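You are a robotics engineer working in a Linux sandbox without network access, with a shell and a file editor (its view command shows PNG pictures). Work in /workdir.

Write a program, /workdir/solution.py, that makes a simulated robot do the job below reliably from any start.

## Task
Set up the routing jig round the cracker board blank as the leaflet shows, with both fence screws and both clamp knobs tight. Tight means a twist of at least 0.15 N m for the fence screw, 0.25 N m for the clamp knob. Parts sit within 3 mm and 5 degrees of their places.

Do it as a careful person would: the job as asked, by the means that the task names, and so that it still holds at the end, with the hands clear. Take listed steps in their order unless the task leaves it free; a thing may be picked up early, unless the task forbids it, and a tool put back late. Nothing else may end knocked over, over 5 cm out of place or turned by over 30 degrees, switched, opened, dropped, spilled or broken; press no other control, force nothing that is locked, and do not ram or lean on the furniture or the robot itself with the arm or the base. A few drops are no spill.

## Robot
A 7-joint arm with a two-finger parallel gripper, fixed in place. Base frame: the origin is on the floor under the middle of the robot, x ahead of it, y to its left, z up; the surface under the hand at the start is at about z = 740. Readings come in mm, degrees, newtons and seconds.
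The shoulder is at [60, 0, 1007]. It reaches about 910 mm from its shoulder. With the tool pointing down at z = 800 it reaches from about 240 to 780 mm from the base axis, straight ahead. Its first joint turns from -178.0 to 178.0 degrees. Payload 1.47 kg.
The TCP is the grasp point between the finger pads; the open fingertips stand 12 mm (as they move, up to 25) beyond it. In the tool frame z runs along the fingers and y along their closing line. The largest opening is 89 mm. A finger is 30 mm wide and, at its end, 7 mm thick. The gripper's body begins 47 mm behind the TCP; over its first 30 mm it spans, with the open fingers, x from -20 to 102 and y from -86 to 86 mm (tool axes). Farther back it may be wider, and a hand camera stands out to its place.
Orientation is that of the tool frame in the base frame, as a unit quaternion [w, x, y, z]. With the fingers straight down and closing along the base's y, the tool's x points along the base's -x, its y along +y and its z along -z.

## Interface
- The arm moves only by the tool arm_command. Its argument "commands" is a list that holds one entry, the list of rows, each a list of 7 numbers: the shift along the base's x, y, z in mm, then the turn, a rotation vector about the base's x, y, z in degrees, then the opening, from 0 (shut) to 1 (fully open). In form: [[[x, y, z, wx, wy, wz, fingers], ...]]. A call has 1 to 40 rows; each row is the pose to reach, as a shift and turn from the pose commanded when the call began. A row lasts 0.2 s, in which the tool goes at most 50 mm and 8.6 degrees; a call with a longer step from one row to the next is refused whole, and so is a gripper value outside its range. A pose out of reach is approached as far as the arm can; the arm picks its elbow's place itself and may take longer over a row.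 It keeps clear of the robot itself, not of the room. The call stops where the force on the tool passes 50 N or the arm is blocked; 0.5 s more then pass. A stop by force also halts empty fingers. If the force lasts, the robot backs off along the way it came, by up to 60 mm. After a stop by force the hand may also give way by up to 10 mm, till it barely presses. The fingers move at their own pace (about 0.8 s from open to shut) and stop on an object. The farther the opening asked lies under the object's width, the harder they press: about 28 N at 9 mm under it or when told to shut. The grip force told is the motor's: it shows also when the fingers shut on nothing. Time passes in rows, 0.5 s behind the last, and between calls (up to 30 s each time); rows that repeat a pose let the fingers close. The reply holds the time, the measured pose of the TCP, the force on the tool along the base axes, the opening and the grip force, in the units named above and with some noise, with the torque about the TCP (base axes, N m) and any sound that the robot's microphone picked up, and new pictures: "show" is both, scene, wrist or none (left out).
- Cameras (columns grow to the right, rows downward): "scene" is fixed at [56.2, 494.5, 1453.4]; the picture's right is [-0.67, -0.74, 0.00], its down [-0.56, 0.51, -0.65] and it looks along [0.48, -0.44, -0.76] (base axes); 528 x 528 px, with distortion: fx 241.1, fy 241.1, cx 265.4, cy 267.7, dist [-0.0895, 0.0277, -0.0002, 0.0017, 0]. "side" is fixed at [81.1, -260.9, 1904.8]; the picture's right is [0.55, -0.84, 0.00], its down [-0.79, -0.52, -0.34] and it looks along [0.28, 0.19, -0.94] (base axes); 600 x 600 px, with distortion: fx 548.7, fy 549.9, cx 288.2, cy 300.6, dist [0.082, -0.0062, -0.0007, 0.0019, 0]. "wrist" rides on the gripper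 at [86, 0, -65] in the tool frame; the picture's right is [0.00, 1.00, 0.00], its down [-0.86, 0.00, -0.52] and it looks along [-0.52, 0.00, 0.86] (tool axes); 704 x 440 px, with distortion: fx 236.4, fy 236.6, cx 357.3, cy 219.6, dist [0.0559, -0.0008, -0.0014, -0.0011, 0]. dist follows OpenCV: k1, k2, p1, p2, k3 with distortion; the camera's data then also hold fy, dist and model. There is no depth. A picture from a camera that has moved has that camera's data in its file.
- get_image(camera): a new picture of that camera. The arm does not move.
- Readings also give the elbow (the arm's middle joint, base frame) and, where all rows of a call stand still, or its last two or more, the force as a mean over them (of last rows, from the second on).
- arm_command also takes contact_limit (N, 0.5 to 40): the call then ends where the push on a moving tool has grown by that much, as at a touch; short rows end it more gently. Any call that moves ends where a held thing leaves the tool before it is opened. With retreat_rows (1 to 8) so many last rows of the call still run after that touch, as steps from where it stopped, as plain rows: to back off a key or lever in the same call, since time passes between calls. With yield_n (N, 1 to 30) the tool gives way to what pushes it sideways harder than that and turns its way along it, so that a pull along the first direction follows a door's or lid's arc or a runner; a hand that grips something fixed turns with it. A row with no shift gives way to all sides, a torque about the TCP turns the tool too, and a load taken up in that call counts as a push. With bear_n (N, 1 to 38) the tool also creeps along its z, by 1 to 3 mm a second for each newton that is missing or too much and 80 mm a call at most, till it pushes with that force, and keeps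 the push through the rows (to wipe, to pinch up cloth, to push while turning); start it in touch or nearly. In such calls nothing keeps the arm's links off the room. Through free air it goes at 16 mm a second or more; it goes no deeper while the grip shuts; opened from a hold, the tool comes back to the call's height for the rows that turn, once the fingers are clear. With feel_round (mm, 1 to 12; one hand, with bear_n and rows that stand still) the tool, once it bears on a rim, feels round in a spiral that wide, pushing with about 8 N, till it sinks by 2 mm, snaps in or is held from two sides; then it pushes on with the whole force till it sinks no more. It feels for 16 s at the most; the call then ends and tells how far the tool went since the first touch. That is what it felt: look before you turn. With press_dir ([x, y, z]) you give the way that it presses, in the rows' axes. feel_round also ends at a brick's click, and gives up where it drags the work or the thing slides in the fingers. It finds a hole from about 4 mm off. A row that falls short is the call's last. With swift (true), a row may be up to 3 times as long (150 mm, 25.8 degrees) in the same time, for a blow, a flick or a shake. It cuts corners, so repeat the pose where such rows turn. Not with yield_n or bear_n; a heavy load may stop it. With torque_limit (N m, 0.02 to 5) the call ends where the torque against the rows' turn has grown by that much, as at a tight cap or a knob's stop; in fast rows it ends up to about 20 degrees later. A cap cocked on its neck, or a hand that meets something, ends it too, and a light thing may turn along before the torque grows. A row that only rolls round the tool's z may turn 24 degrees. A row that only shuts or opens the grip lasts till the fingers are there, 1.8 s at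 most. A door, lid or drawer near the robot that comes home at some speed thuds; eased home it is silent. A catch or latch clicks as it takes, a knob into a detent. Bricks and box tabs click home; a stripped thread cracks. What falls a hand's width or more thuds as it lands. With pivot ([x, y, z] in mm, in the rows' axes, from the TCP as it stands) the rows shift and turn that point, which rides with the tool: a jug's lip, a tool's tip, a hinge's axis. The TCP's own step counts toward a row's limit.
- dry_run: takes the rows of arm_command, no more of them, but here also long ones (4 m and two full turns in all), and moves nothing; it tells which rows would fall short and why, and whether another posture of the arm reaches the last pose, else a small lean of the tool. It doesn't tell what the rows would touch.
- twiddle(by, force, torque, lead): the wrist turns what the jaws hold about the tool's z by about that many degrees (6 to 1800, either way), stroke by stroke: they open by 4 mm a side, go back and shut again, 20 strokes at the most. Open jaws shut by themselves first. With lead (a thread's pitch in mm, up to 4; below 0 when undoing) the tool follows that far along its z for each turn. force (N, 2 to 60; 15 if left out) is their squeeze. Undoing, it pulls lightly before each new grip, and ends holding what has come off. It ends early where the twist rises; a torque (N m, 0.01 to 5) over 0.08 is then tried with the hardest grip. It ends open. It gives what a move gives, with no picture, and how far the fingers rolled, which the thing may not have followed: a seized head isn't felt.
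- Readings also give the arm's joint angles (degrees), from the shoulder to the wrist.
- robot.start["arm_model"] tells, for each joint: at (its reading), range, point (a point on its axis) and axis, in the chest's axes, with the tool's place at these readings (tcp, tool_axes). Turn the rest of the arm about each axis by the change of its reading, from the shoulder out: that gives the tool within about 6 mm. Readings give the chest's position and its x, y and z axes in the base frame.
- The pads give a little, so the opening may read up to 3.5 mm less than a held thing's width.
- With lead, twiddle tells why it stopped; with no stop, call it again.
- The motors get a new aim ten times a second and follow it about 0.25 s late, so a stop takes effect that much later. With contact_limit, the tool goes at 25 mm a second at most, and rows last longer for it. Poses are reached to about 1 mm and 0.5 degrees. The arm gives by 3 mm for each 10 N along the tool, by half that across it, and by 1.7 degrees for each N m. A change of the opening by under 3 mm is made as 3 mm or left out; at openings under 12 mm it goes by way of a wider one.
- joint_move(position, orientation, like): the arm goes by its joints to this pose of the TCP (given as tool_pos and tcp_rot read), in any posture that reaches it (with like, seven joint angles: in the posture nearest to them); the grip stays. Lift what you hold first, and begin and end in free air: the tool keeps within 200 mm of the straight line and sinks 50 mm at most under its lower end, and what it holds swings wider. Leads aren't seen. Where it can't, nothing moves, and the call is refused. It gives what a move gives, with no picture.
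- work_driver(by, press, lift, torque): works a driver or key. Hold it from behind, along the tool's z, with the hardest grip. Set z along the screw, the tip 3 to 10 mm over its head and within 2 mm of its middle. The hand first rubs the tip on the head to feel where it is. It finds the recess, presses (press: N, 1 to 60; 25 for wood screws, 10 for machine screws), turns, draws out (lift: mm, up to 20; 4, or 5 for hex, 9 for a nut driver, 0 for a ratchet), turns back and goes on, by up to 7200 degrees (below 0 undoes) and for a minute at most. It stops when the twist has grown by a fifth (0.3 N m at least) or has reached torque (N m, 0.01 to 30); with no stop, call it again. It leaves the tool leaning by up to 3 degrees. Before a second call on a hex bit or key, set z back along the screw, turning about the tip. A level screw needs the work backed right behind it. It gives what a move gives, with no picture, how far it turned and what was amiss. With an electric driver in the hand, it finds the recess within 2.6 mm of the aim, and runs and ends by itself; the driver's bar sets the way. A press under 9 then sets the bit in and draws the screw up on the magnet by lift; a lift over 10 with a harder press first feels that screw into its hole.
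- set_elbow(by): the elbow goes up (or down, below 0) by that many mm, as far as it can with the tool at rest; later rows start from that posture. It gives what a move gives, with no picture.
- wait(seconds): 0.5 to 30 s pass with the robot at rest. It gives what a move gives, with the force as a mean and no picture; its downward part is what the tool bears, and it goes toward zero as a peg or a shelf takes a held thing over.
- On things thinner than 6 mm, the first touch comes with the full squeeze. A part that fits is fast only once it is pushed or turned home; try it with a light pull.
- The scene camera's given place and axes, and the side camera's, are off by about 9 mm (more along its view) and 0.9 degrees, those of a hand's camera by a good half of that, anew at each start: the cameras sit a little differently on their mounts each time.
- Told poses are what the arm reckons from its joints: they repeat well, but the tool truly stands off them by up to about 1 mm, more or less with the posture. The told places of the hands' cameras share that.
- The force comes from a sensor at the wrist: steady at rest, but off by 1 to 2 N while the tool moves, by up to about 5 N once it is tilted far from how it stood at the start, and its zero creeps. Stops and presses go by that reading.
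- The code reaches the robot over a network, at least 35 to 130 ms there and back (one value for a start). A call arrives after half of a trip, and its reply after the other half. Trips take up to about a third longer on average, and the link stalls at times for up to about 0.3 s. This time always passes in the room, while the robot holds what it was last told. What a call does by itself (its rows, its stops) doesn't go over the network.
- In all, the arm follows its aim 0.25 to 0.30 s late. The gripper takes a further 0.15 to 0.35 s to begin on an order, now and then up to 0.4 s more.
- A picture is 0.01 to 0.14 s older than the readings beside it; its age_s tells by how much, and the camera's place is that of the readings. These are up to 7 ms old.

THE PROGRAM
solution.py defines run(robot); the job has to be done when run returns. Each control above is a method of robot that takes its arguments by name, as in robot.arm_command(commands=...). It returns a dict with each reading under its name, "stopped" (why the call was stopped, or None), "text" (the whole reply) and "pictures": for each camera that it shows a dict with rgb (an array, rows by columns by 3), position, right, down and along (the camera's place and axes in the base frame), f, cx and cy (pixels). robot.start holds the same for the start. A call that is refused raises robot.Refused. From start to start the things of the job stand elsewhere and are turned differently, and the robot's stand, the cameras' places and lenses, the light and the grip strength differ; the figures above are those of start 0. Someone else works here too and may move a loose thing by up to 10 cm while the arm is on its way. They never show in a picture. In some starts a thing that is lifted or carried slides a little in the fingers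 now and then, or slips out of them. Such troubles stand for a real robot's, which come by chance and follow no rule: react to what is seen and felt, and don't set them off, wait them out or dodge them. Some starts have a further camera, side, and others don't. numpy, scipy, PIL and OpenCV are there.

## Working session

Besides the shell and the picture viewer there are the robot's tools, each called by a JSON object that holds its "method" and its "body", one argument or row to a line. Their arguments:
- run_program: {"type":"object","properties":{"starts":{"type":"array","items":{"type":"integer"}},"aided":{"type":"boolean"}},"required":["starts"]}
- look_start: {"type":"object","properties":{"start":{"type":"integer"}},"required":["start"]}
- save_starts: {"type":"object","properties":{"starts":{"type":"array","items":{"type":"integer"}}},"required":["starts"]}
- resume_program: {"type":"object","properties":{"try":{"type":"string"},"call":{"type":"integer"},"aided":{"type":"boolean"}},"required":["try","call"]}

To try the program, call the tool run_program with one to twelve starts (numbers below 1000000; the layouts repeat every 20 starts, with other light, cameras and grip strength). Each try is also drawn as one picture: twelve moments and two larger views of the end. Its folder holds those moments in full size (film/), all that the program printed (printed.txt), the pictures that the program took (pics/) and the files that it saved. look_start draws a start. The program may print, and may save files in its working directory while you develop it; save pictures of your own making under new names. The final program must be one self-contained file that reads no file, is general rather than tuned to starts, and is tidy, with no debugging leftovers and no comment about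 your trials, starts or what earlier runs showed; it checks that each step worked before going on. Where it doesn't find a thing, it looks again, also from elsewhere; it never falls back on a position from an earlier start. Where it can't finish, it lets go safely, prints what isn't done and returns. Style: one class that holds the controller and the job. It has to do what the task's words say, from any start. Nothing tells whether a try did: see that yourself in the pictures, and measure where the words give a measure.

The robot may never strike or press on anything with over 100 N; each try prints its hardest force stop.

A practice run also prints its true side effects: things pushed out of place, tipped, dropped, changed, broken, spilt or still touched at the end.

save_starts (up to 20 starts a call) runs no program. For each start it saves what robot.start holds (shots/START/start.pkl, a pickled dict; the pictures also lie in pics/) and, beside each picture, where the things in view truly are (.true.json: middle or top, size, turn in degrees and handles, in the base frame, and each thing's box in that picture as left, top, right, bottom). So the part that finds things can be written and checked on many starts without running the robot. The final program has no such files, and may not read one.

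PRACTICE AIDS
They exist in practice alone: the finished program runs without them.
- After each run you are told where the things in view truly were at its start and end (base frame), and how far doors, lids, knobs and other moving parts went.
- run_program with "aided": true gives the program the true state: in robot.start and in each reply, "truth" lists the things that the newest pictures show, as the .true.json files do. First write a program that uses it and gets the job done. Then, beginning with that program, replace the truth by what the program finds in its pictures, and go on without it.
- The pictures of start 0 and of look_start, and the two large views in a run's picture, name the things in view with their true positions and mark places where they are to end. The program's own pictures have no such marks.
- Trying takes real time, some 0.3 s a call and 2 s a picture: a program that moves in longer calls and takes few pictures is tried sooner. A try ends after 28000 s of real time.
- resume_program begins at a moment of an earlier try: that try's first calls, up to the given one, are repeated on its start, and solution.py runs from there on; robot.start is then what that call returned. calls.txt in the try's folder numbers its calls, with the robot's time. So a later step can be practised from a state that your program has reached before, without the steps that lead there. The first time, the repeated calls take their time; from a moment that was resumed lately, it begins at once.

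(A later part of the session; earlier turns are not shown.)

```bash
cd /workdir && sed -n 420,860p dev/jig.py
```

```text
    def carry(self, p, R):
        """Takes the held part to a pose along straight lines, no higher than it has to."""
        things = self.things + self.floors
        start = self.p, self.R
        need = min(12.0, self.room(*start, self.width, things, self.held) - 1,
                   self.room(p, R, self.width, things, self.held) - 1)
        ends = [self.jig.R.T @ (at - self.jig.p) for at in (self.p, p)]
        for height, detour in itertools.product(np.arange(0, 200, 12) + max(self.p[2], p[2]), (False, True)):
            corners = [(np.r_[self.p[:2], height], self.R), (np.r_[p[:2], height], R), (p, R)]
            if detour:
                corners.insert(1, (np.r_[self.on_jig(0.8 * ends[0][0], -30)[:2], height], self.R))
            poses = sum((self.line(a, b, 30) for a, b in zip([start] + corners, corners)), [])
            if all(self.room(*pose, self.width, things, self.held) >= need for pose in poses) and all(
                    np.linalg.norm(at - 247 * axes[:, 2] - self.shoulder) < 722 for at, axes in poses):
                if self.follow(poses):
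                    return True
                break
        return self.holding() and self.fly(p, R)

    def holding(self):
        return self.held is not None and self.width > 0.6 * self.gripped

    # ------------------------------------------------------------------ pictures

    def snap(self):
        """A picture from the hand camera with what is needed to measure in it."""
        reply = self.note(self.robot.arm_command(commands=[[[0, 0, 0, 0, 0, 0, self.opening]]], show="wrist"))
        picture = reply["pictures"]["wrist"]
        view = Record(rgb=np.asarray(picture["rgb"], np.float32), p=self.p, R=self.R, width=self.width,
                      told_eye=np.array(picture["position"], float),
                      told_axes=np.array([picture[axis] for axis in ("right", "down", "along")], float),
                      f=np.array([picture["f"], picture["fy"]]), centre=np.array([picture["cx"], picture["cy"]]),
                      dist=np.array(picture["dist"], float))
        self.aim(view)
        if self.cast is not None:
            self.prepare(view)
        return view

    def aim(self, view):
        view.eye = view.told_eye + self.mount[:3] @ view.told_axes
        view.axes = Rotation.from_rotvec(self.mount[3:], degrees=True).as_matrix() @ view.told_axes

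    @staticmethod
    def project(view, points):
        local = (points - view.eye) @ view.axes.T
        flat = np.clip(local[..., :2] / np.maximum(local[..., 2:], 1e-3), -2.2, 2.2)
        x, y = flat[..., 0], flat[..., 1]
        k1, k2, p1, p2, k3 = view.dist
        r2 = x * x + y * y
        gain = 1 + r2 * (k1 + r2 * (k2 + r2 * k3))
        return np.stack([x * gain + 2 * p1 * x * y + p2 * (r2 + 2 * x * x),
                         y * gain + 2 * p2 * x * y + p1 * (r2 + 2 * y * y)], -1) * view.f + view.centre

    @staticmethod
    def in_picture(view, pixels):
        return ((pixels > 4) & (pixels < np.array(view.rgb.shape[1::-1]) - 5)).all(-1)

    @staticmethod
    def plane(middle, R, half_length, half_width, cell):
        x, y = np.meshgrid(np.arange(-half_length, half_length + 1e-6, cell),
                           np.arange(-half_width, half_width + 1e-6, cell))
        return middle + np.stack([x, y, 0 * x], -1) @ R.T

    def prepare(self, view):
        """Adds the colour maps to a view, and the mask of what the fingers leave open."""
        logs = np.log(cv2.GaussianBlur(view.rgb, (0, 0), 0.7) + 6)
        red, blue = (logs[..., i] - logs[..., 1] - cast for i, cast in zip((0, 2), self.cast))

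        def near(r, b, zero, one):
            return ramp(np.hypot(red - r, blue - b), zero, one)

        def spread(image):
            small = cv2.resize(image, None, fx=0.25, fy=0.25, interpolation=cv2.INTER_AREA)
            return cv2.resize(cv2.GaussianBlur(small, (0, 0), 7), image.shape[::-1])

        green, wood, grey = near(-0.18, 0.14, 0.08, 0.04), near(0.05, -0.07, 0.15, 0.09), near(-0.12, 0.22, 0.24, 0.14)
        ground = np.maximum(green, wood) + 1e-3
        light = logs[..., 1] - spread(logs[..., 1] * ground) / spread(ground)
        gleam = ramp(light, 0.1, 0.25) * ramp(blue + 2 * red, -0.15, -0.25) * ramp(blue, 0.12, 0.05)
        tints = {
            "green": green,
            "paper": grey,
            "dark": grey * ramp(light, -0.3, -0.55),
            "white": grey * ramp(light, -0.4, -0.2) * ramp(red, -0.24, -0.19)
            * np.maximum(ramp(red + blue, -0.01, 0.05), ramp(light, 0.12, 0.25)),
            "blue": ramp(blue - red, 0.45, 0.62),
            "red": ramp(red + 0.6 * blue, 0.42, 0.52),
            "brass": np.maximum(ramp(blue + 1.2 * red, -0.15, -0.3), gleam) * ramp(red, 0.45, 0.35),
            "beech": near(0.23, -0.1, 0.13, 0.07),
            "ply": wood * ramp(light, -0.3, -0.1),
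            "brown": near(0.17, -0.2, 0.25, 0.15) * ramp(light, -0.05, -0.25),
            "orange": ramp(red, 0.16, 0.26) * ramp(light, -0.9, -0.6),
        }
        view.tints = {name: tint.astype(np.float32) for name, tint in tints.items()}
        view.smooth = cv2.GaussianBlur(view.rgb, (0, 0), 0.6)
        mask = np.zeros(view.rgb.shape[:2], np.uint8)
        mask[1:-25, 1:-1] = 1
        for box in self.finger_boxes(view.width):
            corners = self.project(view, view.p + np.array(list(itertools.product(*box))) @ view.R.T)
            cv2.fillConvexPoly(mask, cv2.convexHull(corners.round().astype(np.int32)), 0)
        view.open = cv2.erode(mask, np.ones((5, 5))).astype(np.float32)

    def view_pose(self, target, yaw, tilt, distance, raised=0.0):
        """The tool's pose that shows a target at a distance, raised above the picture's middle."""
        R = self.attitude(yaw, tilt)
        sight = R @ turn("y", raised - 31) @ UP
        return Record(p=target - distance * sight - R @ (86, 0, -65), R=R, sight=sight, distance=distance)

    def look_at(self, target, count, distances=(170, 205, 250, 310), ignore=None):
        """Pictures of a place from directions that tell its position well."""
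        self.grip(0)
        options, out = [], bearing(target - self.shoulder)
        screens = [thing for thing in self.things if thing is not ignore]
        for yaw, tilt, raised in itertools.product(range(-120, 121, 30), (0, -20, -40), (4, 22)):
            for distance in distances:
                pose = self.view_pose(target, out + yaw, tilt, distance, raised)
                if pose.p[2] > self.jig.p[2] + 85 and self.room(pose.p, pose.R, 0, self.things) > 14:
                    pose.joints = self.inverse(pose.p, pose.R)
                    ray = target - np.arange(25, 140, 5)[:, None] * pose.sight
                    hidden = any(self.distance(thing, ray).min() < 6 for thing in screens)
                    pose.weight = (0.1 if hidden else 1.0) * (1 + tilt / 150 - raised / 100) * (200 / distance) ** 2
                    options += [] if pose.joints is None else [pose]
                    break

        def doubt(poses):
            known = sum(pose.weight * (np.eye(3) - np.outer(pose.sight, pose.sight)) for pose in poses)
            return np.trace(np.linalg.inv(known + 0.02 * np.eye(3)))

        def way(pose):
            return abs(pose.joints - self.joints).max()

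        views, taken = [], []
        while options and len(views) < count:
            chosen = []
            while len(chosen) < min(count - len(views), len(options)):
                chosen.append(min((pose for pose in options if not any(pose is c for c in chosen)),
                                  key=lambda pose: doubt(taken + chosen + [pose]) * (1 + way(pose) / 2000)))
            pose = min(chosen, key=way)
            options = [other for other in options if other is not pose]
            if self.fly(pose.p, pose.R):
                taken.append(pose)
                views.append(self.snap())
        return views

    # ------------------------------------------------------------------ the base

    def dark_spots(self, view, grid):
        """How much each cell of a 2 mm grid looks like a hole."""
        pixels = self.project(view, grid)
        grey = cv2.GaussianBlur(np.log(sample(view.rgb.mean(2), pixels) + 8), (0, 0), 0.8)
        spots = cv2.morphologyEx(grey, cv2.MORPH_BLACKHAT, cv2.getStructuringElement(cv2.MORPH_ELLIPSE, (11, 11)))
        return cv2.GaussianBlur(spots * self.in_picture(view, pixels), (0, 0), 1.2)

    def match_base(self, view, height):
        """How many of the base's holes a view shows in their pattern, and the base's pose."""
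        grid = self.plane(np.r_[view.eye[:2], height], np.eye(3), 520, 520, 2)
        dark = self.dark_spots(view, grid)
        peaks = (dark == ndimage.maximum_filter(dark, 9)) & (dark > 0.25)
        spots = grid[peaks][np.argsort(-dark[peaks])[:150]] @ (1, 1j, 0)
        holes, best = BASE_HOLES @ (1, 1j, 0), (0.0, None)
        for a, b in ((3, 4), (0, 1), (2, 4)):
            turns = (spots[None] - spots[:, None]) / (holes[b] - holes[a])
            for i, j in np.argwhere(abs(abs(turns) - 1) < 0.07):
                middle = spots[i] - turns[i, j] * holes[a]
                misses = abs((middle + turns[i, j] * holes)[:, None] - spots).min(1)
                count = np.exp(-(misses / 5) ** 2).sum()
                if count > best[0]:
                    R = turn("z", np.angle(turns[i, j], deg=True))
                    best = count, self.thing("base", (middle.real, middle.imag, height), R)
        return best

    def find_base(self):
        """Looks down on the table from high up till the base shows."""
        self.grip(0)
        height, out = self.shoulder[2] - 247, bearing(self.p - self.shoulder)
        best = 0.0, None
        for reach, side in itertools.product((340, 460), sorted((-15, 15, 45, -45), key=lambda a: abs(a - out))):
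            p = self.shoulder + turn("z", side) @ (reach, 0, 75)
            if self.fly(p, self.attitude(side, -25)):
                best = max(best, self.match_base(self.snap(), height), key=lambda match: match[0])
            if best[0] > 6.2:
                break
        if best[0] < 5.2:
            raise Stuck("the jig's base was not found")
        self.place_base(best[1])

    def place_base(self, base):
        self.jig = base
        self.floors = [base, self.thing("table", base.p, base.R)]
        self.things = [self.thing(kind, base.p, base.R) for kind in ("fittings", "beside the table")]

    def hole_pixel(self, view, middle, radius, search):
        """Where a hole of the base, expected about there, lies in a view; None if it is unclear."""
        grid = self.plane(middle, np.eye(3), search + 10, search + 10, 0.5)
        pixels = self.project(view, grid)
        if not self.in_picture(view, pixels).all():
            return None
        grey = view.rgb[..., 2].copy() if radius > 6 else view.rgb.mean(2)
        patch = np.log(sample(grey, pixels) + 8)
        blob = (cv2.GaussianBlur(patch, (0, 0), 6) - cv2.GaussianBlur(patch, (0, 0), 12))[20:-20, 20:-20]
        middle = grid[20:-20, 20:-20].reshape(-1, 3)[blob.argmin()].copy()
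        angles = np.linspace(0, 2 * np.pi, 48, endpoint=False)
        spokes = np.c_[np.cos(angles), np.sin(angles), 0 * angles]
        for span in (3, 1.5, 1.5):
            radii = radius + np.arange(-span, span, 0.1)
            profiles = sample(grey, self.project(view, middle + spokes[:, None] * radii[:, None]), cv2.INTER_CUBIC)
            rim = radii[ndimage.gaussian_filter1d(profiles, 4, axis=1, order=1, mode="nearest").argmax(1)]
            fit = least_squares(lambda x: x[2] + spokes[:, :2] @ x[:2] - rim, [0, 0, radius],
                                loss="cauchy", f_scale=0.2)
            middle[:2] += fit.x[:2]
        sharp = np.percentile(abs(fit.fun), 80) < 0.4 and abs(fit.x[2] - radius) < 1
        return self.project(view, middle) if sharp else None

    def pattern_shift(self, view):
        """By how much the base's holes appear displaced in a view."""
        dark = np.minimum(self.dark_spots(view, self.plane(self.jig.p, self.jig.R, 260, 110, 2)), 0.7)
        votes = sum(dark[round(35 + y / 2):, round(110 + x / 2):][:41, :41] for x, y, _ in BASE_HOLES)
        row, column = np.unravel_index(ndimage.gaussian_filter(votes, 1).argmax(), votes.shape)
        return self.jig.R @ (2 * column - 40, 2 * row - 40, 0)

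    def calibrate(self):
        """Measures the base's pose and the camera's mount together, on the base's holes."""
        views, away = [], bearing(self.jig.R[:, 1])
        for x, yaw, tilt in ((-90, -110, 0), (110, -80, 18), (-100, -50, -30), (0, -25, 15), (0, 0, -15),
                             (100, 50, -30), (0, 70, -40), (-110, 80, 18), (90, 110, 0)):
            pose = self.view_pose(self.on_jig(x, -15), away + yaw, tilt, 250, 5)
            if self.fly(pose.p, pose.R):
                views.append(self.snap())

        def holes(x):
            return x[6:9] + BASE_HOLES @ turn("z", x[9]).T

        def misses(x):
            self.mount = x[:6]
            for view in views:
                self.aim(view)
            places = holes(x)
            return np.ravel([self.project(view, places[i]) - pixel for view, i, pixel in seen])

        x = np.r_[self.mount, self.jig.p, bearing(self.jig.R[:, 0])]
        for search in (5, 2):
            seen = [(view, i, self.hole_pixel(view, hole, BASE_HOLE_RADII[i], search)) for view in views
                    for i, hole in enumerate(holes(x) + (self.pattern_shift(view) if search > 2 else 0))]
            seen = [entry for entry in seen if entry[2] is not None]
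            if len(seen) < 12:
                raise Stuck("the base's holes were not seen well enough")
            x = least_squares(misses, x, loss="soft_l1", f_scale=0.3).x
            error = np.median(abs(misses(x)))
        if error > 0.6:
            raise Stuck("the hand camera could not be calibrated")
        self.place_base(self.thing("base", x[6:9], turn("z", x[9])))
        colours = []
        for view in views:
            pixels = self.project(view, self.plane(self.jig.p, self.jig.R, 130, 40, 10))
            colours.append(sample(view.rgb, pixels)[self.in_picture(view, pixels) & (pixels[..., 1] < 250)])
        colours = np.vstack(colours)
        logs = np.log(colours[colours[:, 0] <= max(235, np.percentile(colours[:, 0], 10))] + 6)
        self.cast = np.median(logs[:, ::2] - logs[:, 1:2], 0)
        for view in views:
            self.prepare(view)
        return views

    # ------------------------------------------------------------------ finding parts

    def tint_map(self, views, tint, grid):
        """How much of a colour the views agree on at each point of a grid."""
        total = weight = 0
        for view in views:
            pixels = self.project(view, grid)
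            share = sample(view.open, pixels) * ramp(np.linalg.norm(grid - view.eye, axis=-1), 650, 350)
            total, weight = total + share * sample(view.tints[tint], pixels), weight + share
        return (total / np.maximum(weight, 1)).astype(np.float32)

    def stencils(self, kind, tilt, cell):
        """For each yaw of a resting part: its turn, and a filter that answers to its footprint."""
        if ("stencils", kind, tilt) not in self.cache:
            look, found = LOOKS[kind], []
            period = 360 if tilt % 180 else look.period or look.step
            for yaw in np.arange(0, period, look.step):
                R = turn("z", yaw) @ turn("y", tilt)
                cells = (self.solid(kind) @ R[:2].T / cell).round().astype(int)
                half = abs(cells).max(0) + 4
                mask = np.zeros(2 * half[::-1] + 1, np.float32)
                mask[cells[:, 1] + half[1], cells[:, 0] + half[0]] = 1
                ring = cv2.dilate(mask, cv2.getStructuringElement(cv2.MORPH_ELLIPSE, (7, 7))) - mask
                found.append((R, mask / mask.sum() - 0.8 * ring / ring.sum()))
            self.cache["stencils", kind, tilt] = found
        return self.cache["stencils", kind, tilt]

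    def propose(self, kind, views, middle, span, levels):
        """Rough poses of a kind of part that rests on one of the levels, within a span of a place."""
        length = SHAPES[kind][0][2][2]
        cell, rim = (3.0 if length > 30 else 1.5), max(length, 25) + 12
        grid = self.plane(middle * (1, 1, 0), self.jig.R, span[0] + rim, span[1] + rim, cell)
        maps, guesses = {}, []
        for tilt in LOOKS[kind].rests:
            stencils = self.stencils(kind, tilt, cell)
            lift = self.underside(kind, stencils[0][0])
            bulk = stencils[0][0][2, 2] * np.mean(SHAPES[kind][0][:2])
            best, choice = np.zeros(grid.shape[:2]), np.zeros(grid.shape[:2] + (2,))
            for level in levels:
                height = 3 * round((self.jig.p[2] + level + lift + bulk) / 3)
                if height not in maps:
                    maps[height] = self.tint_map(views, LOOKS[kind].tint, grid + height * UP)
                for index, (_, stencil) in enumerate(stencils if maps[height].max() > 0.3 else []):
                    answer = cv2.filter2D(maps[height], -1, stencil, borderType=cv2.BORDER_CONSTANT)
                    choice[answer > best] = index, self.jig.p[2] + level + lift
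                    best = np.maximum(best, answer)
            within = (abs((grid - middle) @ self.jig.R)[..., :2] <= span).all(-1)
            peaks = np.argwhere((best == ndimage.maximum_filter(best, 7)) & (best > 0.22) & within)
            for row, column in peaks[np.argsort(-best[tuple(peaks.T)])][:2 * LOOKS[kind].count + 2]:
                index, height = choice[row, column]
                guesses.append(self.thing(kind, grid[row, column] + height * UP, self.jig.R @ stencils[int(index)][0]))
        if LOOKS[kind].period == 360:
            guesses += [self.thing(kind, guess.p, turn("z", 180) @ guess.R) for guess in guesses]
        return guesses

    def visible_edges(self, part, view, screens):
        """The edge points of a part that a view shows, and which of them are its silhouette."""
        edges = self.edges(part.kind)
        points = part.p + edges[:, :3] @ part.R.T
        sight = view.eye - points
        sight /= np.linalg.norm(sight, axis=1, keepdims=True)
        first, second = (((edges[:, i:i + 3] @ part.R.T) * sight).sum(1) > 0 for i in (6, 9))
        silhouette = first != second
        keep = np.nonzero(silhouette | (first & (edges[:, 12] > 0)))[0]
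        keep = keep[sample(view.open, self.project(view, points[keep])[None])[0] > 0.99]
        rays = points[keep, None] + sight[keep, None] * np.geomspace(1, 110, 18)[:, None]
        clear = np.ones(len(keep), bool)
        for thing in [part] + screens if len(keep) else []:
            clear &= self.distance(thing, rays).min(1) > -0.25
        return edges[keep[clear]], silhouette[keep[clear]]

    def probe_edges(self, part, view, edges, silhouette, reach):
        """Seeks each edge point's edge in the picture, across it and within about reach."""
        points = part.p + edges[:, :3] @ part.R.T
        pixel = np.linalg.norm(view.eye - points, axis=1) / view.f[0]
        across = np.cross(view.eye - points, edges[:, 3:6] @ part.R.T)
        outward = (across * ((edges[:, 6:9] + edges[:, 9:12]) @ part.R.T)).sum(1)
        across *= (np.where(outward < 0, -1, 1) / (np.linalg.norm(across, axis=1) + 1e-9))[:, None]
        half = int(2 * reach / pixel.mean()) + 7
        steps = np.arange(-half, half + 1) / 2
        start = self.project(view, points)
        lines = start[:, None] + (self.project(view, points + across * pixel[:, None]) - start)[:, None] * steps[:, None]
        colour, tint = sample(view.smooth, lines, cv2.INTER_CUBIC), sample(view.tints[LOOKS[part.kind].tint], lines)
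        strength = np.linalg.norm(colour[:, 4:-2] - colour[:, 2:-4], axis=2) / (colour[:, 3:-3].mean(2) + 60)
        outer = silhouette & (edges[:, 13] == 0)
        merit = np.sqrt(strength) * np.where(outer[:, None], np.clip(0.4 + tint[:, :-6] - tint[:, 6:], 0.05, 1), 0.5)
        merit *= np.exp(-0.5 * (steps[3:-3] * pixel[:, None] / reach) ** 2)
        peak = (strength[:, 1:-1] >= strength[:, :-2]) & (strength[:, 1:-1] > strength[:, 2:])
        row, best = np.arange(len(points)), (merit[:, 1:-1] * peak).argmax(1)
        a, b, c = (strength[row, best + i] for i in range(3))
        offset = steps[best + 4] + 0.25 * np.clip((a - c) / np.minimum(a - 2 * b + c, -1e-6), -1, 1)
        trust = ramp(b, 0.015, 0.06) * peak[row, best]
        return points, across, offset * pixel, trust, pixel, tint[:, half - 5], silhouette

    def refine(self, guess, views, reaches=(5, 4, 3, 2, 1.5, 1.2), slack=(8, 8, 8, 12, 12, 12), frame=None):
        """Fits a part's edges to the views; slack is how far it may shift and turn in a frame."""
        part = self.thing(guess.kind, guess.p, guess.R)
        extent = SHAPES[part.kind][0][2][2] + 70
        screens = [thing for thing in self.things + self.floors
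                   if thing is not guess and self.distance(thing, part.p) < extent]
        axes = np.kron(np.eye(2), np.eye(3) if frame is None else frame)
        stiffness = axes @ np.diag(1 / np.r_[slack[:3], np.radians(slack[3:])] ** 2) @ axes.T
        for index, reach in enumerate(reaches):
            if index % 2 == 0:
                seen = [(view, *self.visible_edges(part, view, screens)) for view in views]
                seen = [entry for entry in seen if entry[2].sum() > 8]
            if not seen:
                return part
            found = zip(*(self.probe_edges(part, *entry, reach) for entry in seen))
            points, across, offset, trust, pixel, tint, silhouette = map(np.concatenate, found)
            lever = np.c_[across, np.cross(points - part.p, across)]
            drift = np.r_[part.p - guess.p, np.radians(rotvec(part.R @ guess.R.T))]
            step = np.zeros(6)
            for _ in range(4):
                weight = trust / pixel ** 2 / (1 + ((offset - lever @ step) / (0.35 * reach)) ** 2)
                step = np.linalg.solve(lever.T @ (lever * weight[:, None]) + stiffness,
                                       lever.T @ (weight * offset) - stiffness @ drift)
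            part.p, part.R = part.p + step[:3], Rotation.from_rotvec(step[3:]).as_matrix() @ part.R
        agreement = trust * np.exp(-((offset - lever @ step) / (0.4 + 0.6 * pixel)) ** 2)
        shown = ramp(silhouette.sum() * 1.0 / len(views), 5, 25)
        part.score = agreement[silhouette].mean() * np.sqrt(tint[silhouette].mean()) * shown
        return part

    def measure(self, guess, views):
        """Fits a thing freely; a small one is then tried as resting on a level surface."""
        free = self.refine(guess, views)
        tilt = slope(free.R[:, 2])
        rest = min(LOOKS[free.kind].rests, key=lambda angle: abs(angle - tilt))
        if free.score < DOUBTFUL or SHAPES[free.kind][0][2][2] > 60 or abs(rest - tilt) > 16:
            return free
        hinge = np.cross(UP, free.R[:, 2])
        R = Rotation.from_rotvec((rest - tilt) * hinge / (np.linalg.norm(hinge) + 1e-12), degrees=True).as_matrix() @ free.R
        rise = min(self.jig.p[2] + np.array(LEVELS) + self.underside(free.kind, R) - free.p[2], key=abs)
        rested = self.refine(self.thing(free.kind, free.p + (abs(rise) < 4) * rise * UP, R), views, (2, 1.5, 1.2),
                             (8, 8, 0.05 if abs(rise) < 4 else 8, 0.1, 0.1, 12))
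        return rested if rested.score > 0.9 * free.score else free

    def overlaps(self, part, other):
        points = part.p + self.solid(part.kind)[::11] @ part.R.T
        return (self.distance(other, points) < (-1 if other.kind in LOOKS else -3)).mean() > 0.12

    def scan(self, views, middle, span, kinds):
        """Brings what is known of the loose things within a span of a place up to date."""
        seated = [thing.kind for thing in self.things if thing.seated]
        levels = LEVELS[:3 + ("fence" in seated) + ("template" in seated)]
        for kind in kinds:
            count = LOOKS[kind].count - seated.count(kind)
            if count == 0:
                continue
            old = [thing for thing in self.loose(kind) if (abs((thing.p - middle) @ self.jig.R)[:2] <= span).all()]
            self.forget(*old)
            heights = {"key": [64], "socket": [-11]}.get(kind, levels)
            fits = [self.measure(guess, views) for guess in old + self.propose(kind, views, middle, span, heights)]
            for thing in old:
                thing.score, thing.fresh = min(0.85 * thing.score, SURE), False
            for fit in sorted(fits + old, key=lambda fit: -fit.score):
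                rivals = [thing for thing in self.things + self.floors if self.overlaps(fit, thing)]
                if fit.score >= DOUBTFUL and all(
                        rival.kind in LOOKS and not rival.seated and rival.score < fit.score for rival in rivals):
                    self.forget(*rivals)
                    self.things.append(fit)
            self.forget(*self.loose(kind)[count:])
        self.forget(*self.loose("key holder"))
        self.things += [self.thing("key holder", key.p, np.eye(3)) for key in self.loose("key")]

    def loose(self, kind):
        """The things of a kind that are not in their seats, the surest first."""
        return sorted((thing for thing in self.things if thing.kind == kind and not thing.seated),
                      key=lambda thing: -thing.score)

    def forget(self, *gone):
        self.things = [thing for thing in self.things if not any(thing is other for other in gone)]

    def table_views(self, places, distances):
        views = []
        for x, y in places:
            target = self.on_jig(x, y, -10)
            out = bearing(target - self.shoulder)
```

```bash
cd /workdir && sed -n 860,1340p dev/jig.py
```

```text
            out = bearing(target - self.shoulder)
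            for distance, tilt, yaw in itertools.product(distances, (-20, -35, -50, 0), (0, 60, -60)):
                pose = self.view_pose(target, out + yaw, tilt, distance)
                if self.room(pose.p, pose.R, 0, self.things) > 14 and self.fly(pose.p, pose.R):
                    views.append(self.snap())
                    break
        return views

    def survey(self, views):
        """Finds the leaflet, the parts boards and all that lies on the table."""
        feet = self.propose("leaflet foot", views, self.on_jig(0, 215), (150, 100), [-20])
        feet = [foot for foot in feet if abs(wrap(bearing(foot.R[:, 0]) - bearing(self.jig.R[:, 0]), 180)) < 25]
        foot = feet[0] if feet else self.thing("leaflet foot", self.on_jig(0, 145, -20), self.jig.R)
        facing = foot.R * np.sign(foot.R[:, 1] @ self.jig.R[:, 1]) ** np.array([1, 1, 0])
        self.things.append(self.thing("leaflet", foot.p - 12 * facing[:, 1], facing @ turn("x", -27)))
        places = [(230, -150), (460, -130), (460, 30), (280, 30), (-250, -130), (-470, -100), (-420, 70)]
        views = views + self.table_views(places, (335,))
        for side in (-1, 1):
            grid = self.plane(self.on_jig(side * 410, 20, -11), self.jig.R, 190, 260, 2)
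            green = cv2.morphologyEx(np.uint8(self.tint_map(views, "green", grid) > 0.6), cv2.MORPH_OPEN, np.ones((4, 4)))
            if green.sum() > 500:
                middle, size, yaw = cv2.minAreaRect(grid[green > 0][:, :2].astype(np.float32))
                self.floors.append(self.thing("board", (*middle, self.jig.p[2]), turn("z", yaw),
                                              [(-20, -11, slab(size[0] + 4, size[1] + 4))]))
        self.scan(views, self.on_jig(0, 10), (600, 250), SCANNED)

    def search_table(self, kind, closely):
        """Looks the whole table over again for a part that is missing."""
        self.grip(0)
        rows = ((-170, -40, 110), (-480, -320, -160, 0, 160, 320, 480)) if closely else ((-130, 60), (-440, -150, 150, 440))
        places = [(x, y) for i, x in enumerate(rows[1]) for y in rows[0][::1 - 2 * (i % 2)]]
        views = self.table_views(places, (260, 330) if closely else (330, 380))
        self.scan(views, self.on_jig(0, 30), (600, 270), SCANNED if not closely else [kind])

    def inspect(self, part):
        """Measures a part closely where it is thought to be; None if it is not seen there."""
        small = SHAPES[part.kind][0][2][2] < 60
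        views = self.look_at(part.p, 3, (170, 205, 250, 310) if small else (230, 270, 320), part)
        if len(views) < 2:
            return None
        beside_jig = self.distance(self.jig, part.p * (1, 1, 0) + self.jig.p * UP) > 5
        self.scan(views, part.p, (70, 70), SCANNED if small and beside_jig else [part.kind])
        found = [thing for thing in self.loose(part.kind)
                 if thing.fresh and thing.score >= SURE and np.linalg.norm(thing.p - part.p) < 30]
        if found:
            return min(found, key=lambda thing: np.linalg.norm(thing.p - part.p))
        self.forget(part)
        self.scan(views, part.p, (160, 160), [part.kind])
        return None

    def find(self, kind, near=None, avoid=()):
        """A loose part of a kind, measured closely; the one nearest to a place if that is given."""
        searches = 0
        for _ in range(14):
            def tried(thing):
                return sum(np.linalg.norm(thing.p - p) < 12 for other, p in self.dead_ends if other == kind)

            def rank(thing):
                return (any(np.linalg.norm(thing.p - p) < 12 for p in avoid), tried(thing), thing.score < SURE,
                        np.linalg.norm(thing.p - (self.jig.p if near is None else near)))

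            sighting = min((thing for thing in self.loose(kind) if tried(thing) < 2), key=rank, default=None)
            if sighting is not None:
                part = self.inspect(sighting)
                if part is not None:
                    return part
                self.dead_ends.append((kind, sighting.p))
            elif searches < 3:
                self.forget(*self.loose(kind))
                self.search_table(kind, closely=searches > 0)
                searches += 1
            else:
                break
        raise Stuck(f"no loose {kind} was found")

    # ------------------------------------------------------------------ planning a move

    def grips(self, part, to_seat):
        """Where the fingers can close on a part: their line, the width, the points met, the cost."""
        how, layers = HANDLING[part.kind], SHAPES[part.kind]
        period, R = LOOKS[part.kind].period, part.R
        lying = period == 0 and abs(R[2, 2]) < 0.98
        if lying:
            R = R @ turn("z", bearing(R[2]))
        for spin in range(0, 360, {0: 15, 60: 30}.get(period, 180)):
            frame = R @ turn("z", spin)
            if abs(frame[2, 1]) > 0.2:
                continue
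            on_lobes = period == 60 and spin % 60 == 0
            columns = (0,) if period == 0 or on_lobes else (-11, 0, 11)
            for index, (bottom, top, outline, *_) in enumerate(layers[:1 + (lying and not to_seat)]):
                points = np.array([[(x, 0, z) for z in np.arange(bottom + 0.5, top)] for x in columns])
                yield (frame[:, 1], 2 * outline[2] if index else how.width + 6 * on_lobes,
                       part.p + how.middle * R[:, 1] + points @ frame.T, 5 * (on_lobes or index))
        if lying and not to_seat and abs(R[2, 2]) < 0.4:
            for side in (1, -1):
                across = side * R[:, 2] * (1, 1, 0) / np.linalg.norm(R[:2, 2])
                yield across, 2 * layers[0][1] + 1, part.p + np.arange(-3.5, 4)[None, :, None] * UP, 8

    def hold_at(self, part, R, width, points, to_seat):
        """The best place for the tool, turned to R, to grip these points of a part; or None."""
        how, tip, middle = HANDLING[part.kind], self.tip(width), points.mean((0, 1))
        x, z = np.meshgrid(np.arange(-14, 15, 2.0), tip - np.arange(-3, 22, 0.75))
        offsets = np.c_[x.ravel(), 0 * x.ravel(), z.ravel()]
        inside = (points - middle) @ R + offsets[:, None, None]
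        depth = np.minimum(15 - abs(inside[..., 0]), tip - inside[..., 2])
        hold = (ramp(depth, 0, 4) * (inside[..., 2] > tip - 26)).sum(2).mean(1)
        rim = [(x, tip) for x in (-15, -7.5, 0, 7.5, 15)] + [(x, tip - back) for x in (-15, 15) for back in (7, 14)]
        shut, wide = ((middle - offsets @ R.T)[:, None]
                      + np.array([(x, side * y, z) for x, z in rim for side in (1, -1)]) @ R.T
                      for y in (width / 2, width / 2 + 11))
        drop = np.maximum(how.ledge + 1.2 - ((shut - part.p) @ part.R[:, 2]).min(1), 0) * to_seat
        good = (hold > 3.2) & (drop <= how.fall)
        if not good.any():
            return None
        offsets, hold, drop, tips = offsets[good], hold[good], drop[good], np.hstack([shut[good], wide[good]])

        def clearance(things):
            near = [thing for thing in things if self.distance(thing, middle) < width / 2 + 45]
            return np.min([np.full(len(tips), 20.0)] + [self.distance(thing, tips).min(1) for thing in near], 0)

        gap, room = clearance(self.floors), clearance(self.things)
        costs = 1.5 * np.maximum(min(0.85 * points.shape[1], 17 if to_seat else 9) - hold, 0) + 0.4 * drop
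        costs += 0.12 * abs(offsets[:, 0]) + 0.02 * (tip - offsets[:, 2]) + 0.3 * np.maximum(3 - gap, 0)
        costs[(gap < 0.8) | (room < 0.8) | (clearance([part]) < -1.3)] = np.inf
        best = (costs + 0.8 * np.maximum(7 - room, 0)).argmin()
        if np.isinf(costs[best]):
            return None
        p = middle - R @ offsets[best]
        return Record(p=p, R=R, width=width, load=self.thing(part.kind, (part.p - p) @ R, R.T @ part.R),
                      drop=drop[best], gap=gap[best], cost=costs[best])

    def holds(self, part, to_seat):
        """Poses of the tool that grip a part well, each as deep as is useful; the best first."""
        options = []
        for across, width, points, cost in self.grips(part, to_seat):
            ahead = np.cross(across, UP) / np.linalg.norm(across[:2])
            level = np.column_stack([ahead, across, np.cross(ahead, across)])
            for tilt in (0, -10, 10, -20, 20, -30, 30, -38, -45, -50, -55, -59, -63):
                R = level @ turn("y", tilt) @ DOWNWARD
                seated = part.R.T @ R
                if to_seat and (slope(-seated[:, 2]) > 64 or seated[2, 0] < -0.6):
                    continue
                hold = self.inverse(part.p - 20 * R[:, 2], R) is not None and self.hold_at(part, R, width, points, to_seat)
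                if hold:
                    hold.cost += cost + abs(tilt) / 12 + abs(self.wrist_turn(hold.p, R)) / 120
                    options.append(hold)
        return sorted(options, key=lambda option: option.cost)

    def crowding(self, p, R, widths, rise, part=None):
        """The cost of the room round a pose and above it; infinite if the hand cannot go there."""
        if self.room(p, R, widths[0], self.floors) < 0.2 or any(self.inverse(p + lift * UP, R) is None for lift in (0, rise)):
            return np.inf
        room = self.room(p, R, widths[0], self.things)
        for lift in np.linspace(0, rise, 4):
            if room > 0.5:
                room = min(room, self.room(p + lift * UP, R, widths[1], self.things + [part] * (part is not None)))
        return 0.8 * max(7 - room, 0) if room > 0.5 else np.inf

    def setting(self, hold, poses, rise):
        """The cheapest way to bring a held part into one of the poses: cost, place and turn."""
        best = np.inf, None, None
        options = [(abs(self.wrist_turn(p, R @ hold.load.R.T) - self.wrist_turn(hold.p, hold.R)) / 120
                    + abs(self.wrist_turn(p, R @ hold.load.R.T)) / 120, p, R) for p, R in poses]
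        for cost, p, R in sorted(options, key=lambda option: option[0]):
            axes = R @ hold.load.R.T
            if cost < best[0] and abs(axes[2, 1]) < 0.25:
                cost += self.crowding(p + hold.drop * UP - axes @ hold.load.p, axes, (hold.width, hold.width + 8), rise)
                best = min(best, (cost, p, R), key=lambda option: option[0])
        return best

    def plan(self, part, poses, to_seat):
        """The cheapest way to take a part and bring it into one of the poses, or None."""
        known, best = self.things, None
        self.forget(part)
        for hold in self.holds(part, to_seat):
            if best is not None and hold.cost > best.cost - 1.5:
                break
            hold.rise = max(self.top(part) + 22 - (hold.p + self.hand(hold.width)[:, :3] @ hold.R.T)[:, 2].min(), 30)
            cost, hold.opening = min(
                (self.crowding(hold.p, hold.R, (hold.width, opening), hold.rise, part), opening)
                for opening in hold.width + np.array([16, 11, 7]))
            hold.cost += cost
            if hold.cost < (best.cost if best else np.inf):
                cost, *hold.goal = self.setting(hold, poses, HANDLING[part.kind].travel + 20)
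                hold.cost += cost
                if hold.cost < (best.cost if best else np.inf):
                    best = hold
        self.things = known
        return best

    def seat_poses(self, kind, seat):
        """The poses in which a part rests in its seat, before any thread is turned."""
        p = self.on_jig(*seat) + (THREADS[kind].sink if kind in THREADS else 0) * UP
        step = LOOKS[kind].period if LOOKS[kind].period >= 180 else 15
        return [(p, self.jig.R @ turn("z", spin)) for spin in range(0, 360, step)]

    def clearings(self, kind, R):
        """Poses for a part, tilted like R, on free level ground; those near the jig's middle first."""
        length = max(SHAPES[kind][0][2][2], 25)
        ring = self.plane(np.zeros(3), self.jig.R, length + 10, 35, 10).reshape(-1, 3)
        places = sorted(itertools.product(range(-480, 481, 40), range(-135, 106, 40)), key=lambda xy: np.hypot(*xy))
        for x, y in places:
            for level in LEVELS[:3]:
                ground = self.on_jig(x, y, level + 1) + ring
                gaps = np.min([self.distance(floor, ground) for floor in self.floors], 0)
                if (abs(gaps - 1) < 0.5).mean() > 0.97 and all(
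                        self.distance(thing, ground + 5 * UP).min() > 12 for thing in self.things):
                    p = self.on_jig(x, y, level + self.underside(kind, R))
                    square = turn("z", bearing(self.jig.R[:, 0]) - bearing(R[:, 0])) @ R
                    yield [(p, turn("z", yaw) @ square) for yaw in range(0, 360, 30 if length < 60 else 180)]

    def plan_relay(self, part, seat):
        """A way to lay a part down where, and so that, it can then be taken to its seat."""
        R = part.R @ turn("y", 90) if part.R[2, 2] < -0.7 else part.R
        known = self.things
        self.forget(part)
        try:
            for poses in itertools.islice(self.clearings(part.kind, R), 0, 16, 4):
                onward = [(self.plan(self.thing(part.kind, *pose), self.seat_poses(part.kind, seat), True), pose) for pose in poses]
                least = min((way.cost for way, _ in onward if way), default=0)
                hold = self.plan(part, [pose for way, pose in onward if way and way.cost < least + 4], False)
                if hold:
                    return hold
            return None
        finally:
            self.things = known

    # ------------------------------------------------------------------ handling

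    def has_moved(self, part):
        """Whether a last look from above the grip fails to show the part where it was measured."""
        view, known = self.snap(), self.things
        self.forget(part)
        again = self.refine(part, [view], (3, 2, 1.5, 1.2), (4, 4, 0.3, 1, 1, 3))
        self.things = known
        return again.score < DOUBTFUL or np.linalg.norm(again.p - part.p) > 3

    def take(self, part, hold, check):
        """Grips a part and lifts it; tells whether it is in the hand."""
        above = hold.p + hold.rise * UP
        if not self.fly(above, hold.R):
            return False
        self.grip(hold.opening)
        self.settle(above, hold.R)
        if check and self.has_moved(part):
            return False
        self.feel(hold.p + 5 * UP, hold.R, 4, 4)
        if self.p[2] < hold.p[2] + 7:
            self.settle(hold.p + 4 * UP, hold.R)
            self.feel(hold.p - (hold.gap + 1.5 if hold.gap < 2.2 else 0) * UP, hold.R, 3, 0.7)
            if self.reply["stopped"] and self.p[2] < hold.p[2] + 2.5:
                self.settle(np.r_[hold.p[:2], self.p[2] + hold.gap], hold.R)
        if self.p[2] < hold.p[2] + 3.5:
            self.grip(0)
            if -4.5 < self.width - hold.width < 3 or abs(self.width - HANDLING[part.kind].width + 1.5) < 3:
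                self.forget(part)
                self.held, self.gripped = hold.load, self.width
                if part.kind == "template" and not self.loose("spacers"):
                    self.things.append(self.thing("spacers", part.p, part.R))
            else:
                self.grip(hold.opening)
        self.feel(self.p + hold.rise * UP, hold.R, 25, 5)
        return self.held is not None

    def load_pose(self):
        return self.thing(self.held.kind, self.p + self.R @ self.held.p, self.R @ self.held.R)

    def gauge(self):
        """Measures how the held part sits in the fingers, in which it may have slid or swung."""
        view, known = self.snap(), self.load_pose()
        frame = np.column_stack([np.cross(self.R[:, 1], UP), self.R[:, 1], UP])
        slack = (3, 0.5, 3, 1, 4, 0.7) if SHAPES[known.kind][0][2][2] > 30 else (0.8, 0.2, 2, 0.3, 1.5, 0.3)
        fits = [self.refine(self.thing(known.kind, known.p - slide * UP, known.R), [view], (3, 2, 1.5, 1.2), slack, frame)
                for slide in (0, 3, 6, 9)]
        fit = max(fits, key=lambda fit: fit.score - 0.012 * np.linalg.norm(fit.p - known.p))
        if fit.score > DOUBTFUL:
            self.held = self.thing(fit.kind, (fit.p - self.p) @ self.R, self.R.T @ fit.R)

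    def tool_for(self, p, R):
        """The pose of the tool that puts the held part at a pose."""
        axes = R @ self.held.R.T
        return p - axes @ self.held.p, axes

    def push(self, rest):
        """The force on the tool as it stands, less that at rest."""
        self.follow([(self.p, self.R)] * 3)
        return self.force - rest

    def insert(self, goal, drop):
        """Feels the held part into its seat, down to where it is let go; tells whether it went in."""
        how = HANDLING[self.held.kind]
        ring = [radius * np.array([np.cos(a), np.sin(a), 0]) for radius, count in ((1.2, 6), (2.3, 10), (3.5, 14))
                for a in 2 * np.pi * ((np.arange(count) * (count // 2 + (1 if count % 4 else 2)) / count + radius) % 1)]
        aim, guided = np.zeros(3), 0
        for probe in range(len(ring)):
            if probe % 6 == 0:
                self.settle(*self.tool_for(goal[0] + (how.travel + 14) * UP, goal[1]))
                before = self.held.p @ (self.held.R @ UP)
                self.gauge()
                drop = np.clip(drop - (before - self.held.p @ (self.held.R @ UP)), 0, how.fall + 1) if drop else 0
                rest = self.push(0)
                p, R = self.tool_for(*goal)
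                self.settle(p + aim + (how.travel + 14) * UP, R)
                self.feel(p + aim + (how.travel + 4) * UP, R, 3, 2)
            if not self.holding():
                return False
            self.settle(np.r_[(p + aim)[:2], self.p[2] + 3 * bool(self.reply["stopped"] or probe % 6)], R)
            self.feel(p + aim + (how.travel - 4.5) * UP, R, 3.5, 0.7)
            push = self.push(rest)
            if self.p[2] < p[2] + how.travel - 3:
                return self.sink(p + drop * UP, R, rest)
            side = np.linalg.norm(push[:2])
            guided = guided + 1 if side > max(0.35 * push[2], 1.0) and guided < 2 else 0
            aim = aim + 0.8 * push * (1, 1, 0) / side if guided else ring.pop(0)
            self.follow([(self.p + 3 * UP, R)])
        return False

    def sink(self, p, R, rest):
        """Lowers a part that has entered its seat, giving way sideways where it binds."""
        for force in (6, 9, 14, 18):
            self.follow([(self.p + 0.15 * self.push(rest) * (1, 1, 0), self.R)])
            self.feel(np.r_[self.p[:2], p[2] - 0.6], self.R, force, 1.5)
            if self.p[2] < p[2] + (1.5 if force < 9 else 6):
                break
        self.follow([(self.p + self.push(rest) * (0.15, 0.15, 0.2), self.R)])
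        return self.holding() and self.p[2] < p[2] + 8

    def let_go(self, drop=0.0):
        """Opens the hand and lifts it clear; the part is then expected under where it was held."""
        part = self.load_pose()
        self.held = None
        self.grip(self.width + 11)
        rise = self.top(part) + 22 - (self.p + self.hand(self.width)[:, :3] @ self.R.T)[:, 2].min()
        self.feel(self.p + max(rise, 30) * UP, self.R, 12, 5)
        part.p, part.score = part.p - drop * UP, SURE
        self.things.append(part)
        return part

    def put_down(self, goal):
        """Lays the held part on level ground; tells whether it came that far."""
        p, R = self.tool_for(*goal)
        if not (self.carry(p + 25 * UP, R) and self.holding()):
            return False
        self.feel(p + 6 * UP, R, 3, 3)
        if not self.reply["stopped"]:
            self.feel(p - 3 * UP, R, 3, 0.7)
        self.follow([(self.p + 1.2 * UP, self.R)])
        return True

    def put_aside(self):
        """Frees the hand of a part that did not go in."""
        self.feel(self.p + (HANDLING[self.held.kind].travel + 10) * UP, self.R, 25, 5)
        hold = Record(p=self.p, R=self.R, width=self.width + 2, load=self.held, drop=6)
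        for poses in itertools.islice(self.clearings(self.held.kind, self.load_pose().R), 12):
            cost, *goal = self.setting(hold, poses, 30)
            if not self.holding() or (np.isfinite(cost) and self.put_down(goal)):
                return
        self.feel(self.p - 150 * UP, self.R, 3, 3)

    def recover(self, kind):
        """Looks round under the hand for a part that has left it."""
        lost = self.load_pose()
        self.held = None
        below = np.r_[lost.p[:2], self.jig.p[2]]
        self.feel(self.p + 40 * UP, self.R, 12, 5)
        self.things.append(self.thing("lost part", below, lost.R, [(-20, 55, SHAPES[kind][0][2])]))
        views = self.look_at(below, 3, (270, 320))
        self.forget(*self.loose("lost part"))
        self.scan(views, below, (200, 200), [kind])
        return below

    def move(self, part, hold, to_seat, check):
        """Brings a part to the goal of a plan; returns where it is to be looked for afterwards."""
        if not self.take(part, hold, check):
            return part.p
        if to_seat:
            above = self.tool_for(hold.goal[0] + (HANDLING[part.kind].travel + 14) * UP, hold.goal[1])
            done = self.holding() and self.carry(*above) and self.insert(hold.goal, hold.drop)
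        else:
            done = self.holding() and self.put_down(hold.goal)
        if not done and self.holding():
            self.put_aside()
        return self.let_go(hold.drop * done).p if self.holding() else self.recover(part.kind)

    # ------------------------------------------------------------------ the job

    def in_seat(self, part, pose):
        period = LOOKS[part.kind].period
        askew = abs(wrap(bearing(part.R[:, 0]) - bearing(pose[1][:, 0]), period)) if period >= 180 else 0
        tilt = min(slope(part.R[:, 2]), slope(-part.R[:, 2]) if period == 180 else 180)
        miss = part.p - pose[0]
        sink = THREADS[part.kind].sink if part.kind in THREADS else 0
        return (np.linalg.norm(miss[:2]) < 2.7 and -3.5 - sink < miss[2] < 3.5 and askew < 4
                and tilt < (3.5 if period >= 180 else 15))

    def fit(self, kind, seat):
        """Puts a part into its seat and sees it there."""
        poses = self.seat_poses(kind, seat)
        near, avoid, last = None, [], None
        for _ in range(12):
            part = self.find(kind, near, avoid)
            if self.in_seat(part, poses[0]):
                part.seated = True
                return part
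            hold = self.plan(part, poses, True)
            to_seat = hold is not None
            hold = hold or self.plan_relay(part, seat)
            if hold is None:
                avoid.append(part.p)
                continue
            unmoved = last is not None and np.linalg.norm(part.p - last) < 3
            near, last = self.move(part, hold, to_seat, not unmoved), part.p
        raise Stuck(f"the {kind} did not go into its place")

    def tighten(self, part, seat):
        """Turns a screw or knob home with the fingers, up to its twist."""
        thread, how = THREADS[part.kind], HANDLING[part.kind]
        home, width = self.on_jig(*seat), how.width + 14
        p = home + (thread.tips + self.tip(how.width) + 2) * UP
        out = bearing(home - self.shoulder)
        flats = bearing(part.R[:, 0]) + 30 if part.kind == "knob" else out
        R = self.attitude(out + wrap(flats - out, 60), 0)
        if not self.fly(p + 45 * UP, R):
            return False
        self.grip(width)
        self.settle(p + 30 * UP, R)
        self.feel(p, R, 4, 2)
        tight = False
        for _ in range(7 if self.p[2] < p[2] + 3 else 0):
            self.settle(p, self.R)
            reply = self.note(self.robot.twiddle(by=560, force=40, torque=thread.torque, lead=THREAD_PITCH))
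            self.opening = self.width / FULL_OPENING
            tight = "rose to the torque" in reply["text"]
            if tight or "hold nothing" in reply["text"]:
                break
        self.grip(width)
        self.feel(self.p + 45 * UP, self.R, 12, 5)
        return tight

    def fasten(self, kind, seat):
        """Fits a threaded part, tightens it and sees that it has gone all the way down."""
        for _ in range(3):
            part = self.fit(kind, seat)
            tight = self.tighten(part, seat)
            part.seated = False
            part.p = self.on_jig(*seat) if tight else part.p
            part = self.inspect(part)
            if tight and part is not None and np.linalg.norm(part.p - self.on_jig(*seat)) < 3.5:
                part.seated = True
                return
        raise Stuck(f"the {kind} did not come tight")

    def park(self):
        """Empties the hand and takes it clear of the jig."""
        if self.holding():
            self.put_aside()
            self.let_go()
        if self.jig is not None:
            out = bearing(self.jig.p - self.shoulder)
            if not self.fly(self.on_jig(0, -60, 260), self.attitude(out, 0)):
                self.feel(self.p + 100 * UP, self.R, 8, 5)

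    def work(self):
        done = 0
        try:
            self.find_base()
            self.survey(self.calibrate())
            for kind, seat in STEPS:
                (self.fasten if kind in THREADS else self.fit)(kind, seat)
                done += 1
        except (Stuck, self.robot.Refused) as trouble:
            print(f"Stopped: {trouble}. Not done: {', '.join(kind for kind, _ in STEPS[done:])}.")
        else:
            print("The jig is set up, with both screws and both knobs tight.")
        self.park()


def run(robot):
    JigSetter(robot).work()
```

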